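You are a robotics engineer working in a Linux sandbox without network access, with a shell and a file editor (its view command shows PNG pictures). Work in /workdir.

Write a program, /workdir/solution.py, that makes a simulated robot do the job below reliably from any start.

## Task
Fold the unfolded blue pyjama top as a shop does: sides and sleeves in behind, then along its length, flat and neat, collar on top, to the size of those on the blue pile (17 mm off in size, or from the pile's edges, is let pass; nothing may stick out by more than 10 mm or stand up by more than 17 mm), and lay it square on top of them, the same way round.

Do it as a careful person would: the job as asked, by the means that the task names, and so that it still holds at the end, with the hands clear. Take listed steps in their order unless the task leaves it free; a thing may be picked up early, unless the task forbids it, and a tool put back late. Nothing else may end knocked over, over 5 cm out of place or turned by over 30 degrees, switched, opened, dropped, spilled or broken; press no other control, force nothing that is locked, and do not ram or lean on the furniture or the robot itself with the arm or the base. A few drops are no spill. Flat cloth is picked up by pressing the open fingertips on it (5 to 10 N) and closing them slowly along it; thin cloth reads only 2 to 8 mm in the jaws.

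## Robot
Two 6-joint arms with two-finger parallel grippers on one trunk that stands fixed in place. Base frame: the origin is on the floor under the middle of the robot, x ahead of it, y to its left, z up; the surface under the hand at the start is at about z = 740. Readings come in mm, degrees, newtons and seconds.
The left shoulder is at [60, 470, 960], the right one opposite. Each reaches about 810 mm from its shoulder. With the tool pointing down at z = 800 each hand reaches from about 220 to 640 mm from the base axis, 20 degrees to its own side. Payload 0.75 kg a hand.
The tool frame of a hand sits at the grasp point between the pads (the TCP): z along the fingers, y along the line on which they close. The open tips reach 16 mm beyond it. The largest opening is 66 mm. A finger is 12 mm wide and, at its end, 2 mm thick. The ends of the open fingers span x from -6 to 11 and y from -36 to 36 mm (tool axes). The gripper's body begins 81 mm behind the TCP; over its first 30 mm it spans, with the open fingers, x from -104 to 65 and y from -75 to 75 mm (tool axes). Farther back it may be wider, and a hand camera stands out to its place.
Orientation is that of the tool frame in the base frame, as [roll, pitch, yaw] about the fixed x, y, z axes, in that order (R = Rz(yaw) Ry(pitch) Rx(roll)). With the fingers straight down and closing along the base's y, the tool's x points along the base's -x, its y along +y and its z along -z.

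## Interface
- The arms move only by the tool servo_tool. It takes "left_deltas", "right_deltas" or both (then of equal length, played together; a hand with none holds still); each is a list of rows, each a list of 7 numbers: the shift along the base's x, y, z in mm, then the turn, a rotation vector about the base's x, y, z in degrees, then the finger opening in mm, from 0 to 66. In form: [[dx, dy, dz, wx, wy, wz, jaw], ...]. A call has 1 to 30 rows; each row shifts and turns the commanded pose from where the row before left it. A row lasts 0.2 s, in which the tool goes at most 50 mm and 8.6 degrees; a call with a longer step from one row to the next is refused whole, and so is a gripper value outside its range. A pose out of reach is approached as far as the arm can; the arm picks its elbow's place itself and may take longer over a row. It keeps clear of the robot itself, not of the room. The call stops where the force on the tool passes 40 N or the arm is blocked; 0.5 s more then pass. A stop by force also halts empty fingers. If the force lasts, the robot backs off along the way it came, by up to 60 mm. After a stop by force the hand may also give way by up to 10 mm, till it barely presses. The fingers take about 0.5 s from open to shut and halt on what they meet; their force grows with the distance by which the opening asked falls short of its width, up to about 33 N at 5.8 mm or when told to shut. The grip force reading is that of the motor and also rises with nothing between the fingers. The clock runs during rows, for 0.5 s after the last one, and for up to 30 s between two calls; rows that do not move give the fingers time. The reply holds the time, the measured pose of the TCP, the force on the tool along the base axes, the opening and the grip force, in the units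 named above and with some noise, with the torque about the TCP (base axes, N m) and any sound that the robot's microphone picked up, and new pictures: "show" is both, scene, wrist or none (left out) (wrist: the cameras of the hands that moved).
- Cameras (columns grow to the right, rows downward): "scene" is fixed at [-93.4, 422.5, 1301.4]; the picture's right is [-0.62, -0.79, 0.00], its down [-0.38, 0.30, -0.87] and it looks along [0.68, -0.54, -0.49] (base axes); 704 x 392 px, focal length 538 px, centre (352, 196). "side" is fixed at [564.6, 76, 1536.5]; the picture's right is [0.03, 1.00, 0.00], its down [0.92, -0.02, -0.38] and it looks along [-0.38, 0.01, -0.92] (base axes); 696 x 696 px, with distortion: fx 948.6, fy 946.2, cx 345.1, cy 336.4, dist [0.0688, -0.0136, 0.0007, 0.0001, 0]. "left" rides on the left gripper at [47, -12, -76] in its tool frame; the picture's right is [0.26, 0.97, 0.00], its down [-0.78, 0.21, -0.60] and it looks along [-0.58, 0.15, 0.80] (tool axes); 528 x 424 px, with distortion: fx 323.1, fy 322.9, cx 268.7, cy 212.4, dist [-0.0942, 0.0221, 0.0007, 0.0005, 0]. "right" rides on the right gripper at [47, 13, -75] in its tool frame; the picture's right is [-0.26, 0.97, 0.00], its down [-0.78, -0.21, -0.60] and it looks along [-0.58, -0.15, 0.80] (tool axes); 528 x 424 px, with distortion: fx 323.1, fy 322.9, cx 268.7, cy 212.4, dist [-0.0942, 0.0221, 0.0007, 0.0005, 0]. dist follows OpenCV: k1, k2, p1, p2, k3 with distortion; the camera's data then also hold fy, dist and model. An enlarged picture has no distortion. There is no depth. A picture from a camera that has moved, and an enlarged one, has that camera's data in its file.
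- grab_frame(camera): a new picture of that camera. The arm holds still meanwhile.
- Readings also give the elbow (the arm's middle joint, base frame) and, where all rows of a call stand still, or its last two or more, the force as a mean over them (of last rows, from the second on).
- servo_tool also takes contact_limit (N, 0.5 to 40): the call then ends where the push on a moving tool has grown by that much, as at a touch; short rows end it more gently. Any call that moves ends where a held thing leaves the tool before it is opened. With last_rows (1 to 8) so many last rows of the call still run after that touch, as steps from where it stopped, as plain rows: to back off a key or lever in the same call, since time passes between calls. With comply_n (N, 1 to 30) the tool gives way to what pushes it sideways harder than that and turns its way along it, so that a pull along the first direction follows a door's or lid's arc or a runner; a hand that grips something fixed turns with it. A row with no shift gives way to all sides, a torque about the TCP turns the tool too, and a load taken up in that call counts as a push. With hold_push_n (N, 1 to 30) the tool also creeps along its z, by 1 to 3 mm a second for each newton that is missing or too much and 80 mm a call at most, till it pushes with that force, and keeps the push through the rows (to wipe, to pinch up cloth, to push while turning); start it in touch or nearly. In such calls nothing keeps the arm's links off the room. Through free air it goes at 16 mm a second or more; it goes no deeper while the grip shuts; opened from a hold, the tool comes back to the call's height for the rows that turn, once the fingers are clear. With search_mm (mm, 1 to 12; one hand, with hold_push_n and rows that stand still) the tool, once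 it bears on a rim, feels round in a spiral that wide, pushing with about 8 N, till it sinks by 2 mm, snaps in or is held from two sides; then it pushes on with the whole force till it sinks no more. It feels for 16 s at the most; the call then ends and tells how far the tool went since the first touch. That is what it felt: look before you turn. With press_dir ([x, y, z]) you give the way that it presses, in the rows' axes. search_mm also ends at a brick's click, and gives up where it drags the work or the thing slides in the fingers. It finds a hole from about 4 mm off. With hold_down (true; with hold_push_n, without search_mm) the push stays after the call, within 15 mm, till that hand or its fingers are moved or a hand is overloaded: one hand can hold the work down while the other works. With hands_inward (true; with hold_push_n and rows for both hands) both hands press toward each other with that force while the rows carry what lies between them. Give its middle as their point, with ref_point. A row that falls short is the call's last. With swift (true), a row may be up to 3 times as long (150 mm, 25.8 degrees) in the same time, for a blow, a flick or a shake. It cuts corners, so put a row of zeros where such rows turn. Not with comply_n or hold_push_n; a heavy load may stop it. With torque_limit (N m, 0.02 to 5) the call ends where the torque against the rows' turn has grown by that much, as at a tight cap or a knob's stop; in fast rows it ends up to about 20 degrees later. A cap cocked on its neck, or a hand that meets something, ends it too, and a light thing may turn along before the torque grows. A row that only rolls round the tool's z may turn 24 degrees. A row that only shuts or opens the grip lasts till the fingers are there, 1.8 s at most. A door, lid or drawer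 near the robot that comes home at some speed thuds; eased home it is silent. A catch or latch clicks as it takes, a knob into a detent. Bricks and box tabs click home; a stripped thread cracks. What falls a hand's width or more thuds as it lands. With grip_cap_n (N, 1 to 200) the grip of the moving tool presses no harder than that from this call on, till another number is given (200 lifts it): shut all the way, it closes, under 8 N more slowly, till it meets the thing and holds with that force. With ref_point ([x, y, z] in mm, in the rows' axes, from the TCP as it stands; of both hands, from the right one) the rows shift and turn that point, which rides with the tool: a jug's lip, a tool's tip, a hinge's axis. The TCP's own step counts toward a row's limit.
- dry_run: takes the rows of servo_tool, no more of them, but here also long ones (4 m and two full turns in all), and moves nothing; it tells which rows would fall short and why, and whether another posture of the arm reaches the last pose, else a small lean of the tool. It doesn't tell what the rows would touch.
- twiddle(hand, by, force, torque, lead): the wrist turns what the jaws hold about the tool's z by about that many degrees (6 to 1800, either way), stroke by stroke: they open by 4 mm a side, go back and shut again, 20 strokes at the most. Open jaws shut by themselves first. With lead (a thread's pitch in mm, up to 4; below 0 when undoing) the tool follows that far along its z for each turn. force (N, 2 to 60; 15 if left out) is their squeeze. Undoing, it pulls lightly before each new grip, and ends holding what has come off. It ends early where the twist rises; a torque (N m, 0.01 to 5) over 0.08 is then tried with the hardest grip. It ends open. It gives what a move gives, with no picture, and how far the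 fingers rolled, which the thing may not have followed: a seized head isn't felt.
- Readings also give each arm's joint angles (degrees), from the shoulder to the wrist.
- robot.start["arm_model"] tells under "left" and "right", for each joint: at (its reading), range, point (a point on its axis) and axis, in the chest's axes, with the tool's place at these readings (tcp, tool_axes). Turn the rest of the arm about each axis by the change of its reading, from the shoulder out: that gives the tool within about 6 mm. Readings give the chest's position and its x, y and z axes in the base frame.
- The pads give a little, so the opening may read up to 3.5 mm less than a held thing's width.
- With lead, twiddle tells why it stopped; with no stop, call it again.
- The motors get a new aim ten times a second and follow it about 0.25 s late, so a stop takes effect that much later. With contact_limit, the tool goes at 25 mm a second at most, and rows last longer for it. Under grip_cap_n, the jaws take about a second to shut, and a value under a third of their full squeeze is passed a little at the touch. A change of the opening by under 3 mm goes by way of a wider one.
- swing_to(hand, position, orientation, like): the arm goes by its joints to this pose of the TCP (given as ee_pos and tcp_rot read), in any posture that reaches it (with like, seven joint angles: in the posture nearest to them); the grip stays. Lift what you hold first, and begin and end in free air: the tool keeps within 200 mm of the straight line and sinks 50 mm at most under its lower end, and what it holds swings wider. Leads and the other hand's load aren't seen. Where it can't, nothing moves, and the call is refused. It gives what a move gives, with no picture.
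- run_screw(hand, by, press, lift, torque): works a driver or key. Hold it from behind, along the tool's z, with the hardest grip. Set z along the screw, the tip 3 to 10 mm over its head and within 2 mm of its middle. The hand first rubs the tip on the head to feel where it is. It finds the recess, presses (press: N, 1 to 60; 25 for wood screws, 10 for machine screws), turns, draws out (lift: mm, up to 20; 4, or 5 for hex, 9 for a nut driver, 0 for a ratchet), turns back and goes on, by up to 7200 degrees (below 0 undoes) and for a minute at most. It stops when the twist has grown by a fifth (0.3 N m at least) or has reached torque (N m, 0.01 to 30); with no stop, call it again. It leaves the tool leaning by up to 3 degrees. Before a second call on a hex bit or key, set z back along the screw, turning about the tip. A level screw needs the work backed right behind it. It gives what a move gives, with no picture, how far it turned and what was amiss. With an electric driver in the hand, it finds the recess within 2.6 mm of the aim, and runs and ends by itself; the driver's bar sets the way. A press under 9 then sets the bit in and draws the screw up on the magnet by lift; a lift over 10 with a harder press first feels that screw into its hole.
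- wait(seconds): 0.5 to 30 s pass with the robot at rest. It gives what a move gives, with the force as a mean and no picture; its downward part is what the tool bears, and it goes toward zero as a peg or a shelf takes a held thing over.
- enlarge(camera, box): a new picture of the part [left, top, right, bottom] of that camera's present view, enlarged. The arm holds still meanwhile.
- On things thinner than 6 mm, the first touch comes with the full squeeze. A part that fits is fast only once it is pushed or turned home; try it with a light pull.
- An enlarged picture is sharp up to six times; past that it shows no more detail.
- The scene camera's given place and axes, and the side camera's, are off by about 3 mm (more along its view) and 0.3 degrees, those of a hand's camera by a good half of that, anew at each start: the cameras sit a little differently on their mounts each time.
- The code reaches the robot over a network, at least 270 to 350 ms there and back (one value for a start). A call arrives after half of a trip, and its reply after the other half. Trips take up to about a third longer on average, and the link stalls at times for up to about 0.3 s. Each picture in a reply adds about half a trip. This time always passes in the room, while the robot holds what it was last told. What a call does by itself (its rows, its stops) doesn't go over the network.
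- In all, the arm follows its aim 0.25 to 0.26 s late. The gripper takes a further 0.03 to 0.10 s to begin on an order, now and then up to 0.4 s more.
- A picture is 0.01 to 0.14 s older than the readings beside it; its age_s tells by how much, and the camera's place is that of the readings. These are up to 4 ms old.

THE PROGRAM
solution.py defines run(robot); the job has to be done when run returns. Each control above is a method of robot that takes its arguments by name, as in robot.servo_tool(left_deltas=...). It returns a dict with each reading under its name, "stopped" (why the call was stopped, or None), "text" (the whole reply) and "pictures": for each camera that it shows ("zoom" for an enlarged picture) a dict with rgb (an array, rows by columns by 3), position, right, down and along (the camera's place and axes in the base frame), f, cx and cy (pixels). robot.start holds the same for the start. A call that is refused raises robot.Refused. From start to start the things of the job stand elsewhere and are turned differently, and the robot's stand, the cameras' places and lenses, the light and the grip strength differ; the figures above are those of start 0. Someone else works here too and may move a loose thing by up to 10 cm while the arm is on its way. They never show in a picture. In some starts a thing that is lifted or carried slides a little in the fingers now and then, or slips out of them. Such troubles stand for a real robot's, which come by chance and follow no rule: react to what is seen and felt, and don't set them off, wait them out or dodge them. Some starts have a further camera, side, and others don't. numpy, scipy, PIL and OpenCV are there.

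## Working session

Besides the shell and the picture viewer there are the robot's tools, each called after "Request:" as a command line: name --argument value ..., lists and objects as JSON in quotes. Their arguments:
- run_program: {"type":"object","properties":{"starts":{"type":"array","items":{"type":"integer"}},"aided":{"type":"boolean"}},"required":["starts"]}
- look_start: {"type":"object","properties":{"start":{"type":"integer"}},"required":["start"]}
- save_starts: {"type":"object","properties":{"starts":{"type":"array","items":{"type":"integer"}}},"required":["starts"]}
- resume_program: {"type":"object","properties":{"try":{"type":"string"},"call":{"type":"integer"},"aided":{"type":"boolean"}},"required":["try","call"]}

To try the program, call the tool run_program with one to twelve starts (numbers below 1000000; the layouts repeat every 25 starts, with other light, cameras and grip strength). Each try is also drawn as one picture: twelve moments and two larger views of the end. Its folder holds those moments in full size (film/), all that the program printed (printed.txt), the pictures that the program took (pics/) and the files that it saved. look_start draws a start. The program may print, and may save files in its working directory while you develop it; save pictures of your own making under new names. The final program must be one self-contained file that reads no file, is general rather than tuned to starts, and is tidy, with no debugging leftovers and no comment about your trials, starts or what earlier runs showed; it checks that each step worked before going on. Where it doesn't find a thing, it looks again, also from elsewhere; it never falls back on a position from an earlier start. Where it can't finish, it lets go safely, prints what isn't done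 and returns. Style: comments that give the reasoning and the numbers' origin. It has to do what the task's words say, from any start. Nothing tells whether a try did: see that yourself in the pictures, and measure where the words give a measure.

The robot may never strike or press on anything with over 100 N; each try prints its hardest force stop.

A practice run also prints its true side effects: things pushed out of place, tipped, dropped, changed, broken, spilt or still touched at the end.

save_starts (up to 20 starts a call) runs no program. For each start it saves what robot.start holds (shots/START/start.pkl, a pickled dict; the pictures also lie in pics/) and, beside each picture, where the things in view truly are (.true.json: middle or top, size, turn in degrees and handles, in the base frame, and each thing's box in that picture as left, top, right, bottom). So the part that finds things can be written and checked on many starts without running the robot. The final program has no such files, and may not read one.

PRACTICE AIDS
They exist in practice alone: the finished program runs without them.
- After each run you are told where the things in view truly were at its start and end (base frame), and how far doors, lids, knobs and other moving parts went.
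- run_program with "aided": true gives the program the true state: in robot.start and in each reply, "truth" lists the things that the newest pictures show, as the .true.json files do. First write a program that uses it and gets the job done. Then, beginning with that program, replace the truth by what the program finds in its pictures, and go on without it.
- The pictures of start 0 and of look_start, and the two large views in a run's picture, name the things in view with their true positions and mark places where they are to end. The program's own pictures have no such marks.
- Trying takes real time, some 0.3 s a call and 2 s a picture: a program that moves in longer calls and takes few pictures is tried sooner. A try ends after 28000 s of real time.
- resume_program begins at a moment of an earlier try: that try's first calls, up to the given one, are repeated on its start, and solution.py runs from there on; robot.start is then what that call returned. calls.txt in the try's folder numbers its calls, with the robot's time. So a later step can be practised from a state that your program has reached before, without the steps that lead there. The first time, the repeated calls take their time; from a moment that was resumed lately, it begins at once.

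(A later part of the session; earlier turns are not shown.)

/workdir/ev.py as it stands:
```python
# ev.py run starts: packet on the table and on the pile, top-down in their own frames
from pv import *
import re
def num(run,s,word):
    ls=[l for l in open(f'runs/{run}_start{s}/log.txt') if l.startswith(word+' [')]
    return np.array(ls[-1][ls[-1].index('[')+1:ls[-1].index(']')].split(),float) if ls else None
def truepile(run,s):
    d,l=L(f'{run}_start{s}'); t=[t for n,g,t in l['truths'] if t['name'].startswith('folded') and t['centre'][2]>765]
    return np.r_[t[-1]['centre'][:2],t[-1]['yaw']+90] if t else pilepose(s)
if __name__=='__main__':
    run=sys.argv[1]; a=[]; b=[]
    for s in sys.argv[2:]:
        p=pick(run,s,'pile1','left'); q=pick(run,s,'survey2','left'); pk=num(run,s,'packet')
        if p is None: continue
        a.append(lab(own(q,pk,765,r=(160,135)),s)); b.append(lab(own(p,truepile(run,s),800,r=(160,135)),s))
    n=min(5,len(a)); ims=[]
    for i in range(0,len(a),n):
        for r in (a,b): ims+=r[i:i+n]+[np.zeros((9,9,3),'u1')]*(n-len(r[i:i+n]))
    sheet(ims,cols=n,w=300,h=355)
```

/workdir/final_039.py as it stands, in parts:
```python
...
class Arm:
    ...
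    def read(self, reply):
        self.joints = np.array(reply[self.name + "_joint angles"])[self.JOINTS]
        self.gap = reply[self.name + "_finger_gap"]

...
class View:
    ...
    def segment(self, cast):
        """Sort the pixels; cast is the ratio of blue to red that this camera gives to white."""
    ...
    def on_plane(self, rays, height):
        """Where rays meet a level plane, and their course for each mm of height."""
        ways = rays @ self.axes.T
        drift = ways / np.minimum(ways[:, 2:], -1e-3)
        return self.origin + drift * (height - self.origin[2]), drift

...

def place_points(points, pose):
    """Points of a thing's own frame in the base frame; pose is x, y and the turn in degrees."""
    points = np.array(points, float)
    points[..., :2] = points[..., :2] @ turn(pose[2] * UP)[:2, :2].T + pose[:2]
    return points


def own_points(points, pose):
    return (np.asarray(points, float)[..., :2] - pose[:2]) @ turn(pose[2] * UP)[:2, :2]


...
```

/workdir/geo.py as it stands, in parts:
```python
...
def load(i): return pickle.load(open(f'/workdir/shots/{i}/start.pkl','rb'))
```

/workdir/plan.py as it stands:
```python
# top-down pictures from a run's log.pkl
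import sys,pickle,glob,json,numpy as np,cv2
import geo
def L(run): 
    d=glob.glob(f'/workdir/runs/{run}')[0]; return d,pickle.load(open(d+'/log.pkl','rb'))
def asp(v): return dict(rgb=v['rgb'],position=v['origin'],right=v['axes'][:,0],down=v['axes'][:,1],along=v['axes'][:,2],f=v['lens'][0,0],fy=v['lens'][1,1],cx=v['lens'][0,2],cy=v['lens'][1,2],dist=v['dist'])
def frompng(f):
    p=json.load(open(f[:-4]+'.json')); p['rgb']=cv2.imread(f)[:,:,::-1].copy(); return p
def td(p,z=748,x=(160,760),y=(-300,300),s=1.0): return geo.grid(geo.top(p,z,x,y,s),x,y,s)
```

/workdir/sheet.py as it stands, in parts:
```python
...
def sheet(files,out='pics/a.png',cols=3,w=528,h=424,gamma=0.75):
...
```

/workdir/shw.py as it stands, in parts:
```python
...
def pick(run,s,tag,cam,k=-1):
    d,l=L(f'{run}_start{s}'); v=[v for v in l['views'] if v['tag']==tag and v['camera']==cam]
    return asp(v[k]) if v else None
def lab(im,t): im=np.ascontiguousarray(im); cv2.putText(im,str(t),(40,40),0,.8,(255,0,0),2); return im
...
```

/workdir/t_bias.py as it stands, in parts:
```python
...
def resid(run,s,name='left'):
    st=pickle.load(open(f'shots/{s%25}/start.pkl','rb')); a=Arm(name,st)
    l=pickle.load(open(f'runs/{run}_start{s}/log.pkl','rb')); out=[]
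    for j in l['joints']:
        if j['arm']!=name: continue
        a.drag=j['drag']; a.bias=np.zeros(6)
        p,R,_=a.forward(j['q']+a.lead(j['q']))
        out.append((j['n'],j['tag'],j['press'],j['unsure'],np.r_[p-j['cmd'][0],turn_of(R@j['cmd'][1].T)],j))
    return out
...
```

View /workdir/pics/a.png

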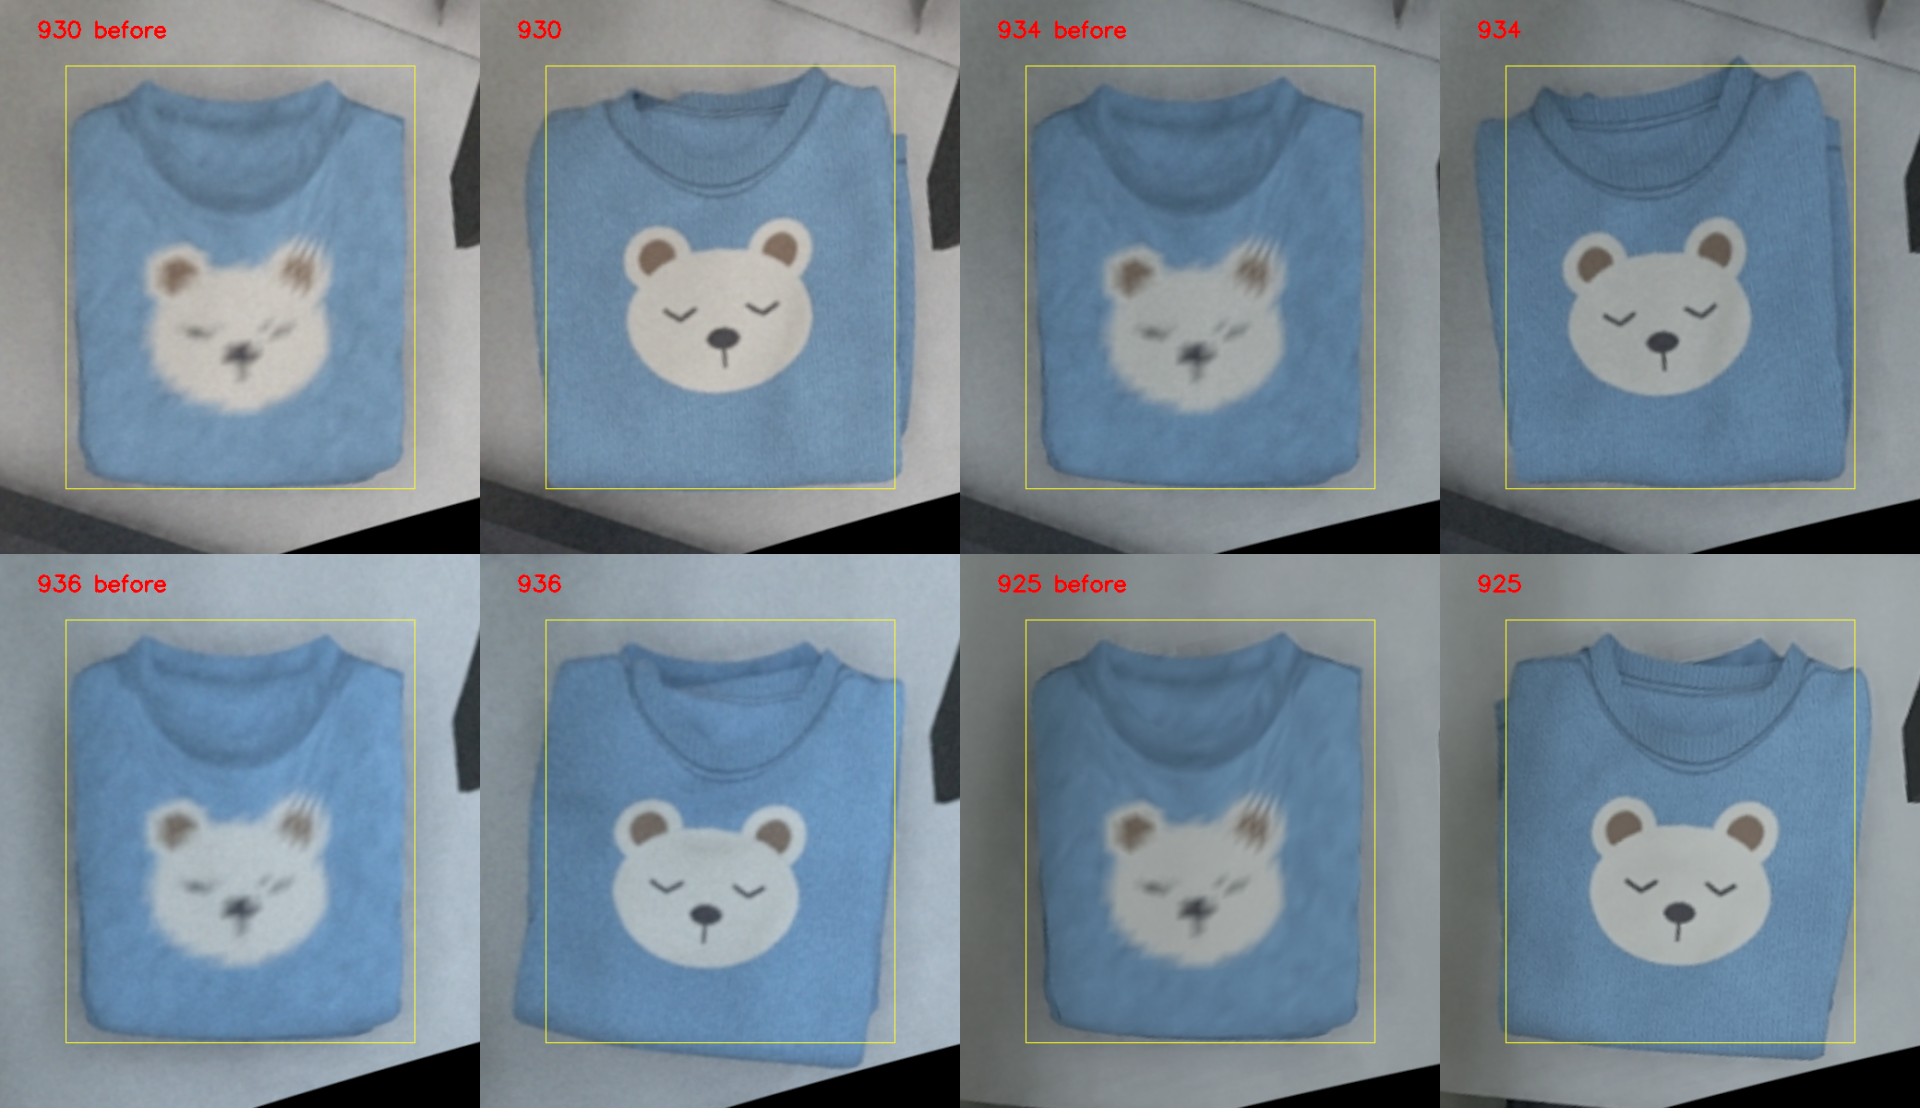

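```bash
cd /workdir && python3 t_rot2.py 026 028 029 030 031 033 037 2>&1 | tail -32; python3 t_sh3.py 026 028 029 030 031 033 037 2>&1 | tail -14; cat fin.py | head -30; cat dev/dbg.py
```

```text
68 ['rot', 'v', 'u', 'pileyaw', 'pkyaw', 'L', 'W', 'gapc', 'gaph', 'gapb', 'px', 'py', 'U']
[-0.85  0.19 -2.44  2.97 -0.44  0.32 -1.95  1.08  0.43  0.38 -4.07  6.55  3.87 30.59]
[ 2.52  3.74  3.12 13.98  2.3   3.04  6.74  1.24  1.3   1.26 16.95 33.65  5.9   3.67]
[[ 1.    0.08  0.7  -0.16  0.12 -0.01 -0.21 -0.26 -0.23 -0.24 -0.08  0.12  0.06 -0.12]
 [ 0.08  1.    0.04  0.01 -0.08 -0.02 -0.22  0.34  0.39  0.41 -0.08 -0.05  0.12 -0.15]
 [ 0.7   0.04  1.   -0.4  -0.05  0.21 -0.04 -0.15 -0.15 -0.16 -0.08  0.19  0.09 -0.13]]
rot ('gaph',) [-0.66 -0.45] se [0.31 0.23] sd 2.52 -> 2.45
rot ('gaph', 'pileyaw') [-0.52 -0.52 -0.04] se [0.32 0.23 0.02] sd 2.52 -> 2.39
rot ('gaph', 'pileyaw', 'W', 'pkyaw', 'L', 'U') [-0.78 -0.73 -0.05 -0.08  0.17 -0.05  0.09] se [0.35 0.23 0.02 0.04 0.13 0.1  0.05] sd 2.52 -> 2.24
v ('W',) [-0.05 -0.12] se [0.46 0.07] sd 3.74 -> 3.65
v ('W', 'pileyaw', 'gaph') [-0.55 -0.1   0.02  1.1 ] se [0.46 0.06 0.03 0.32] sd 3.74 -> 3.37
u ('gaph', 'L', 'pileyaw') [-1.97 -0.54  0.11 -0.09] se [0.37 0.26 0.11 0.03] sd 3.12 -> 2.75
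[[ -7.2  -2.3  -7.1  22.6  -2.4  -3.4   7.9   1.2   0.3  -0.1 -22.7   1.    1.   37. ]
 [ -6.    1.6  -6.6  -7.5  -2.1   3.5  -8.    1.8   1.5   1.5  16.7 -10.6   1.   33. ]
 [ -5.    5.6  -2.8   5.5  -1.3   0.9  -4.    2.9   2.7   2.7  -4.7 -15.9  16.   26. ]
 [ -5.   -2.9  -9.9  18.8   5.2  -4.1  -2.1   3.6   2.6   2.3 -10.7  -2.6   6.   29. ]
 [ -5.   -2.   -2.5  14.2  -0.1   4.3   7.5   3.7   2.2   2.2 -11.9   0.7   1.   37. ]]
[[  2.6  -1.8   3.1 -14.6  -1.4   0.5  -4.8   0.3  -0.3  -0.3 -30.4  51.   16.   26. ]
 [  3.8  -0.6   0.4  18.9   7.8  -2.2 -11.6   1.4   0.5   0.5 -19.5  11.4   6.   29. ]
 [  4.   -3.4   3.8 -25.7  -2.7   1.8  -0.8   2.6   2.1   1.4 -11.6   6.6   6.   29. ]
 [  4.8   1.8   2.3  18.9  -1.7   0.    1.7   0.   -0.5  -0.5 -18.5  11.2   1.   33. ]]
68 ['sh', 'sh0', 'dsh', 'hemw', 'hemw0', 'gapc', 'gapb', 'U', 'SH', 'W', 'yaw', 'rot', 's']
[  0.35  12.21 -11.86 147.63 153.79   0.58   0.38   2.87   1.43  -1.95   3.68  -0.85 783.47]
[ 9.37  5.7   7.25  8.45  5.66  1.24  1.26  5.9   2.31  6.74 14.01  2.52 69.  ]
[[ 1.    0.63  0.79  0.23 -0.05  0.58  0.61  0.19 -0.45 -0.14  0.07 -0.08  0.29]
 [ 0.63  1.    0.04 -0.02 -0.08  0.13  0.07 -0.21 -0.57  0.02  0.26 -0.14  0.54]
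 [ 0.79  0.04  1.    0.31 -0.    0.65  0.73  0.41 -0.13 -0.2  -0.11  0.   -0.06]]
sh0 ('SH',) [14.23 -1.42] se [0.67 0.25] sd 5.7 -> 4.66
sh ('sh0',) [-12.41   1.04] se [2.08 0.15] sd 9.37 -> 7.24
sh ('sh0', 'gapb') [-13.19   0.98   4.2 ] se [1.42 0.11 0.48] sd 9.37 -> 4.95
sh ('sh0', 'gapb', 'U', 'W', 'yaw') [-14.49   1.04   3.75   0.19  -0.13  -0.01] se [1.51 0.11 0.52 0.11 0.09 0.04] sd 9.37 -> 4.77
sh ('SH', 'gapb', 'U') [ 0.93 -1.85  4.05  0.18] se [0.94 0.35 0.66 0.15] sd 9.37 -> 6.25
sh ('SH',) [ 2.94 -1.82] se [1.2  0.44] sd 9.37 -> 8.39
# fin.py run: final truth in the pile's frame
from ev import *
import glob
np.set_printoptions(precision=0,suppress=True,linewidth=220)
def fr(p,pose):
    c,s=np.cos(np.radians(pose[2])),np.sin(np.radians(pose[2])); p=np.array(p,float); d=p[...,:2]-pose[:2]
    return np.stack([d[...,0]*c+d[...,1]*s,-d[...,0]*s+d[...,1]*c],-1).round().astype(int)
if __name__=='__main__':
  run=sys.argv[1]
  for d in sorted(glob.glob(f'runs/{run}_start*')):
    s=d.split('start')[1]; l=pickle.load(open(d+'/log.pkl','rb')); pl=truepile(run,s); T={}
    for n,g,t in l['truths']:
        if t['name'].startswith('unf') and 'own_corners' in t: T[g]=t; last=t
    t=last; oc=fr(t['own_corners'],pl); nk=fr(t['neck'],pl)
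    print(s,'cor',*fr(t['corners'],pl),'hem',*oc[:2],'tips',*oc[2:],'nk',nk,'shear',nk[1]-oc[:2,1].mean(),'z',*[f"{T[k]['top_z']-(740 if k[0]=='s' else 782):.0f}" for k in T if k in('survey2a','survey2','pile1') or k[:2]=='t_'][:],f"{t['top_z']-782:.0f}")


import os, pickle, time, traceback
np.set_printoptions(precision=1, suppress=True, linewidth=200)
class Spy:
    """development only: logs calls and views"""
    def __init__(s, robot):
        s.r=robot; s.start=robot.start; s.Refused=robot.Refused; s.f=open('log.txt','w'); s.t0=time.time(); s.tag=''; s.views=[]; s.truths=[]; s.joints=[]; s.last=robot.start; s.n=0
        s.num=int(os.getcwd().split('start')[-1].split('_')[0]) if 'start' in os.getcwd() else 0
    def say(s,*a): print(*a,file=s.f,flush=True)
    def __getattr__(s,name):
        def f(**kw):
            s.last=getattr(s.r,name)(**kw); s.n+=1; s.kw=kw; s.name=name; return s.last
        return f
def spy_on(robot):
    global SPY
    SPY=Spy(robot); take=Rig.take
    def take2(rig,reply):
        v=take(rig,reply); s=SPY
        import sys
        fr=sys._getframe(1); names=[]
        while fr and len(names)<1:
            if fr.f_code.co_name not in('move','press','grab','<listcomp>','take2'): names.append(fr.f_code.co_name)
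            fr=fr.f_back
        line=f"#{s.n} {reply.get('time_s',0):.1f}s rt{time.time()-s.t0:.0f} {names[0]} {s.tag}"
        for a in rig.arms:
            if a.name+'_deltas' in getattr(s,'kw',{}):
                s.joints.append(dict(n=s.n,tag=s.tag,arm=a.name,q=a.joints.copy(),cmd=a.command,qc=a.inverse(*a.command,a.joints),drag=a.drag.copy(),bias=np.zeros(6),unsure=a.unsure,press='hold_push_n' in s.kw,F=a.force,T=reply.get(a.name+'_wrist_torque'),J=a.forward(a.joints)[2]))
                p,R=a.pose(); line+=f" | {a.name[0]} {p} e={p-a.aim[0]} F={a.force} gap={a.gap}"
        if reply.get('stopped'): line+=' STOP '+reply['stopped'][:80]
        if s.name!='grab_frame': s.say(line)
        for tl in (reply.get('text') or '').split('\n'):
            if any(w in tl for w in ('short','reach','thud','itself')): s.say('   TEXT',tl[:300])
        for w in v: s.views.append((s.n,s.tag or names[0],w))
        for t in reply.get('truth') or []:
            if t['name'].startswith('unf') and getattr(s,'lt',None)!=t.get('own_corners'):
                s.lt=t.get('own_corners'); s.say('   truth',np.array(t['own_corners']).astype(int).tolist(),'neck',t['neck'],'top',t['top_z'],'open',t['lies_open'])
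            s.truths.append((s.n,s.tag,t))
        s.rig=rig
        return v
    Rig.take=take2
    return SPY
def spy_save():
    s=SPY
    if not hasattr(s,'rig'): return
    s.rig.eyes.place([w for _,_,w in s.views])
    pickle.dump(dict(joints=s.joints,truths=s.truths,errors=s.rig.eyes.errors,certainty=s.rig.eyes.certainty,cast=s.rig.eyes.cast,extra=getattr(s,'__dict__').get('extra'),
       views=[dict(n=n,tag=t,camera=w.camera,rgb=w.rgb,origin=w.origin,axes=w.axes,lens=w.lens,dist=w.dist,given=w.given,joints=getattr(w,'joints',None)) for n,t,w in s.views]),open('log.pkl','wb'))
def run(robot):
    spy=spy_on(robot)
    try: main(spy)
    except Exception: spy.say(traceback.format_exc()); print(traceback.format_exc()[-300:])
    finally: spy_save()
```

```bash
cd /workdir && cat shw.py | head -40; cat > ds.py <<'EOF'
# the carried tops: run,start,final turn
from fin import *
skip={'753','756','758','776','779','801','804','808','805','806','757'}
def data(runs=('026','028','029','030','031','033','037')):
    out=[]
    for run in runs:
        for d in sorted(glob.glob(f'runs/{run}_start*')):
            s=d.split('start')[1]; pd=num(run,s,'placed')
            if pd is None or s in skip: continue
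            out.append((run,s,pd,num(run,s,'pile'),num(run,s,'packet')))
    return out
EOF
cat > t_b1.py <<'EOF'
from ds import *
D=sorted(data(),key=lambda r:r[2][2]); ims=[]
for run,s,pd,pl,pk in D[:6]+D[-6:]:
    p=pick(run,s,'bring','left'); ims.append(lab(p['rgb'].copy(),f'{s} rot{pd[2]:.1f} yaw{pl[2]:.0f}'))
sheet(ims,cols=4,w=440,h=353)
EOF
python3 t_b1.py
```

```text
# shw.py run tag camera starts...: top-down pictures
import sys
from plan import *; from sheet import sheet
def pick(run,s,tag,cam,k=-1):
    d,l=L(f'{run}_start{s}'); v=[v for v in l['views'] if v['tag']==tag and v['camera']==cam]
    return asp(v[k]) if v else None
def lab(im,t): im=np.ascontiguousarray(im); cv2.putText(im,str(t),(40,40),0,.8,(255,0,0),2); return im
if __name__=='__main__':
    run,tag,cam=sys.argv[1:4]; ims=[]
    for s in sys.argv[4:]:
        for c in cam.split(','):
            p=pick(run,s,tag,c.upper().lower())
            if p: ims.append(lab(td(p,z=750,s=1.1,x=(190,740),y=(-220,220)) if c.islower() else p['rgb'],s))
    sheet(ims,cols=min(4,len(ims)) if cam.islower() else 3,**(dict(w=400,h=500) if cam.islower() else {}))
```

View /workdir/pics/a.png

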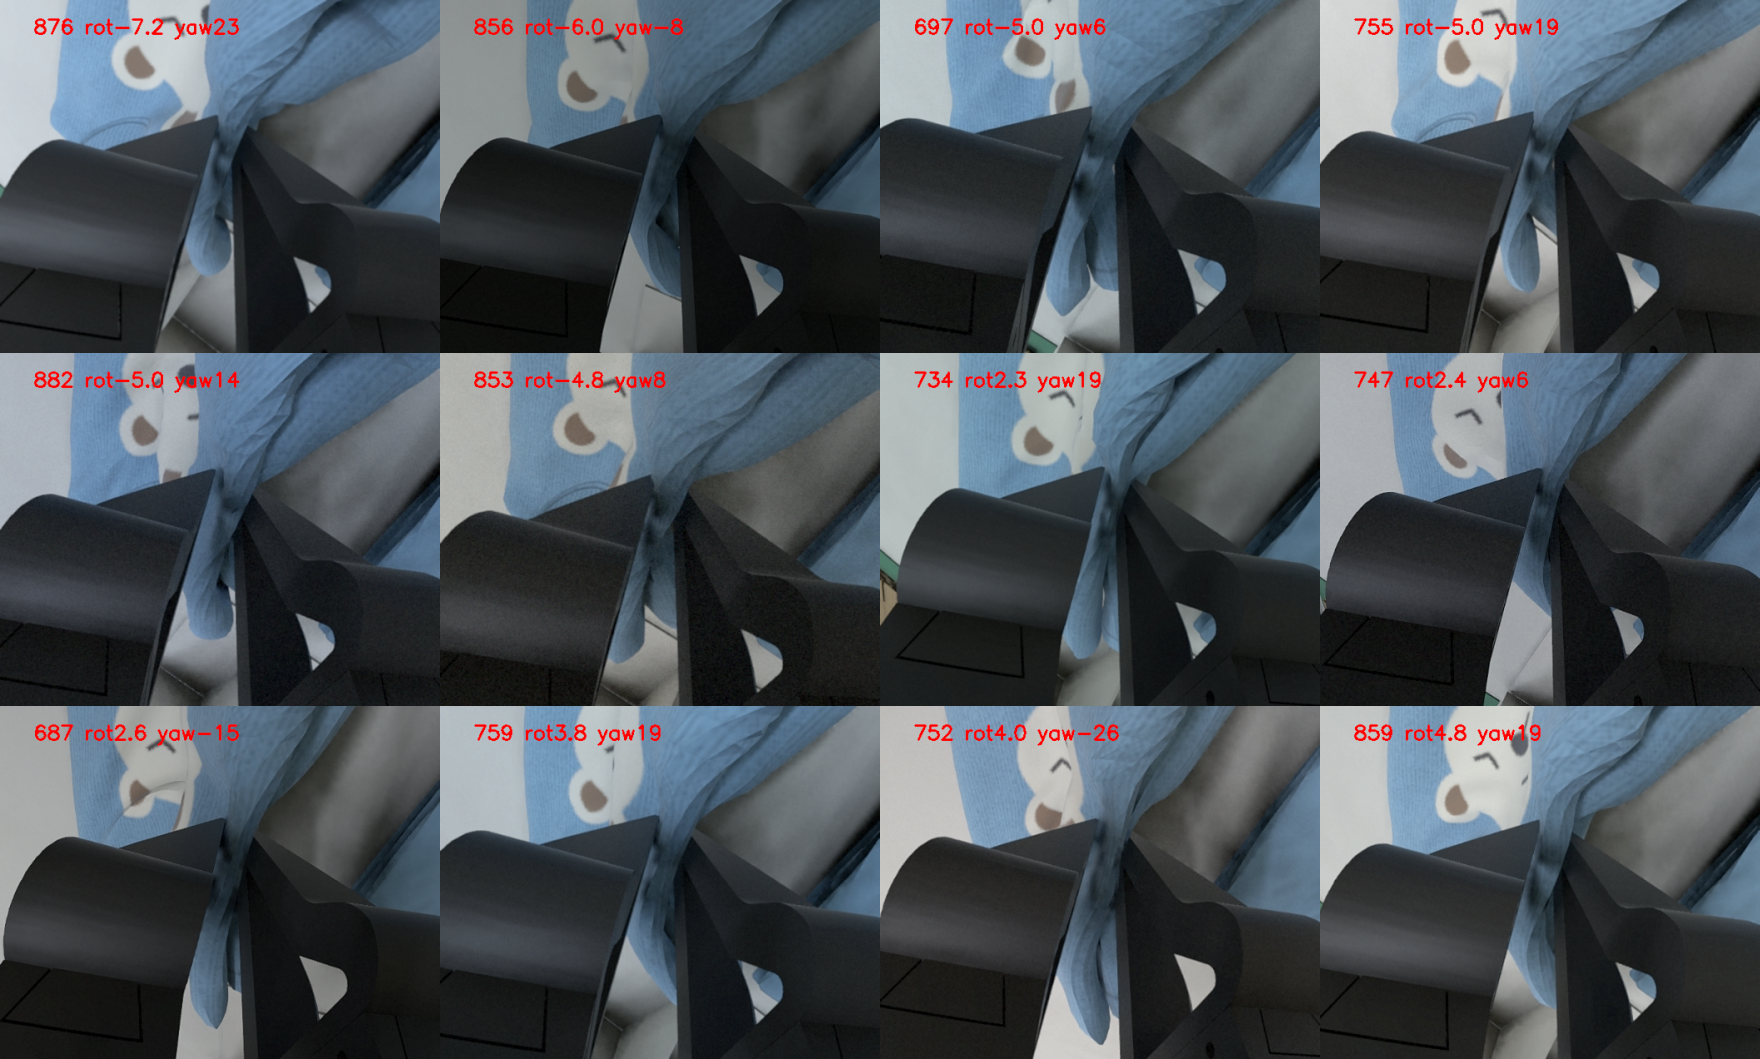

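```bash
cd /workdir && cat > t_b2.py <<'EOF'
from ds import *
import pickle
g={}; exec(open('final_039.py').read(),g)
np.set_printoptions(precision=2,suppress=True,linewidth=200)
def view_of(l,tag,cam,k=-1):
    v=[v for v in l['views'] if v['tag']==tag and v['camera']==cam][k]
    w=g['View'].__new__(g['View']); w.__dict__.update(v); w.arm=None; w.segment(l['cast'][cam]); return w
rows=[]; keep=[]
for run,s,pd,pl,pk in data():
    l=pickle.load(open(f'runs/{run}_start{s}/log.pkl','rb')); w=view_of(l,'bring','left')
    P=w.on_plane(w.edge,740+10)[0]; O=w.on_plane(w.edge+w.outward,750)[0]-P
    uv=g['own_points'](P,pl); o=g['own_points'](O,[0,0,pl[2]]); o/=np.linalg.norm(o,axis=1)[:,None]
    tip=g['place_points']([-9,-165],pl); tip[0]=max(tip[0],305); t=g['own_points'](tip,pl)
    keep.append((run,s,pd,pl,uv-t,o,t))
    m=(o[:,1]<-0.8)&(uv[:,1]-t[1]<-80)&(uv[:,1]-t[1]>-170)
    a,b=np.polyfit(uv[m,0]-t[0],uv[m,1]-t[1],1)
    T=[t_ for n,g_,t_ in l['truths'] if g_=='bring' and t_['name'].startswith('unf')]
    nk=g['own_points'](T[-1]['neck'],pl)-t if T else [np.nan]*2
    rows.append([pd[2],np.degrees(a),b,(uv[m,0]-t[0]).min(),(uv[m,0]-t[0]).max(),pl[2],pk[2],t[0],*nk])
pickle.dump(keep,open('keep_b.pkl','wb'))
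R=np.array(rows); N='rot ang v umin umax yaw pkyaw t0 nku nkv'.split(); print(N); print(np.nanmean(R,0)); print(np.nanstd(R,0)); print(np.corrcoef(R[~np.isnan(R).any(1)].T)[0]); print((~np.isnan(R).any(1)).sum())
def reg(y,*c):
    A=np.c_[np.ones(len(R)),R[:,[N.index(k) for k in c]]]; Y=R[:,N.index(y)]; ok=~np.isnan(A).any(1); A,Y=A[ok],Y[ok]; b=np.linalg.lstsq(A,Y,rcond=None)[0]; r=Y-A@b
    print(y,c,b,'se',np.sqrt(np.diag(np.linalg.inv(A.T@A)))*r.std(),'sd',Y.std().round(2),'->',r.std().round(2))
reg('rot','ang'); reg('rot','ang','yaw'); reg('rot','ang','yaw','v'); reg('rot','ang','yaw','v','umax','t0'); reg('rot','nku','nkv','yaw')
EOF
python3 t_b2.py
```

```text
['rot', 'ang', 'v', 'umin', 'umax', 'yaw', 'pkyaw', 't0', 'nku', 'nkv']
[  -0.85    1.29 -143.6   -11.73   89.58    2.97   -0.44   -2.65  104.6   -31.17]
[ 2.52  7.11 11.75  5.72 11.54 13.98  2.3  15.4   7.52 14.96]
[ 1.    0.41 -0.05  0.04  0.04 -0.16  0.12  0.21  0.27  0.33]
68
rot ('ang',) [-1.04  0.14] se [0.28 0.04] sd 2.52 -> 2.3
rot ('ang', 'yaw') [-1.3   0.22  0.05] se [0.31 0.06 0.03] sd 2.52 -> 2.24
rot ('ang', 'yaw', 'v') [9.48 0.33 0.09 0.08] se [3.92 0.07 0.03 0.03] sd 2.52 -> 2.13
rot ('ang', 'yaw', 'v', 'umax', 't0') [10.85  0.36  0.13  0.07 -0.02  0.04] se [4.01 0.07 0.04 0.03 0.03 0.03] sd 2.52 -> 2.07
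rot ('nku', 'nkv', 'yaw') [-7.38  0.09  0.09  0.07] se [4.16 0.04 0.03 0.03] sd 2.52 -> 2.26
```

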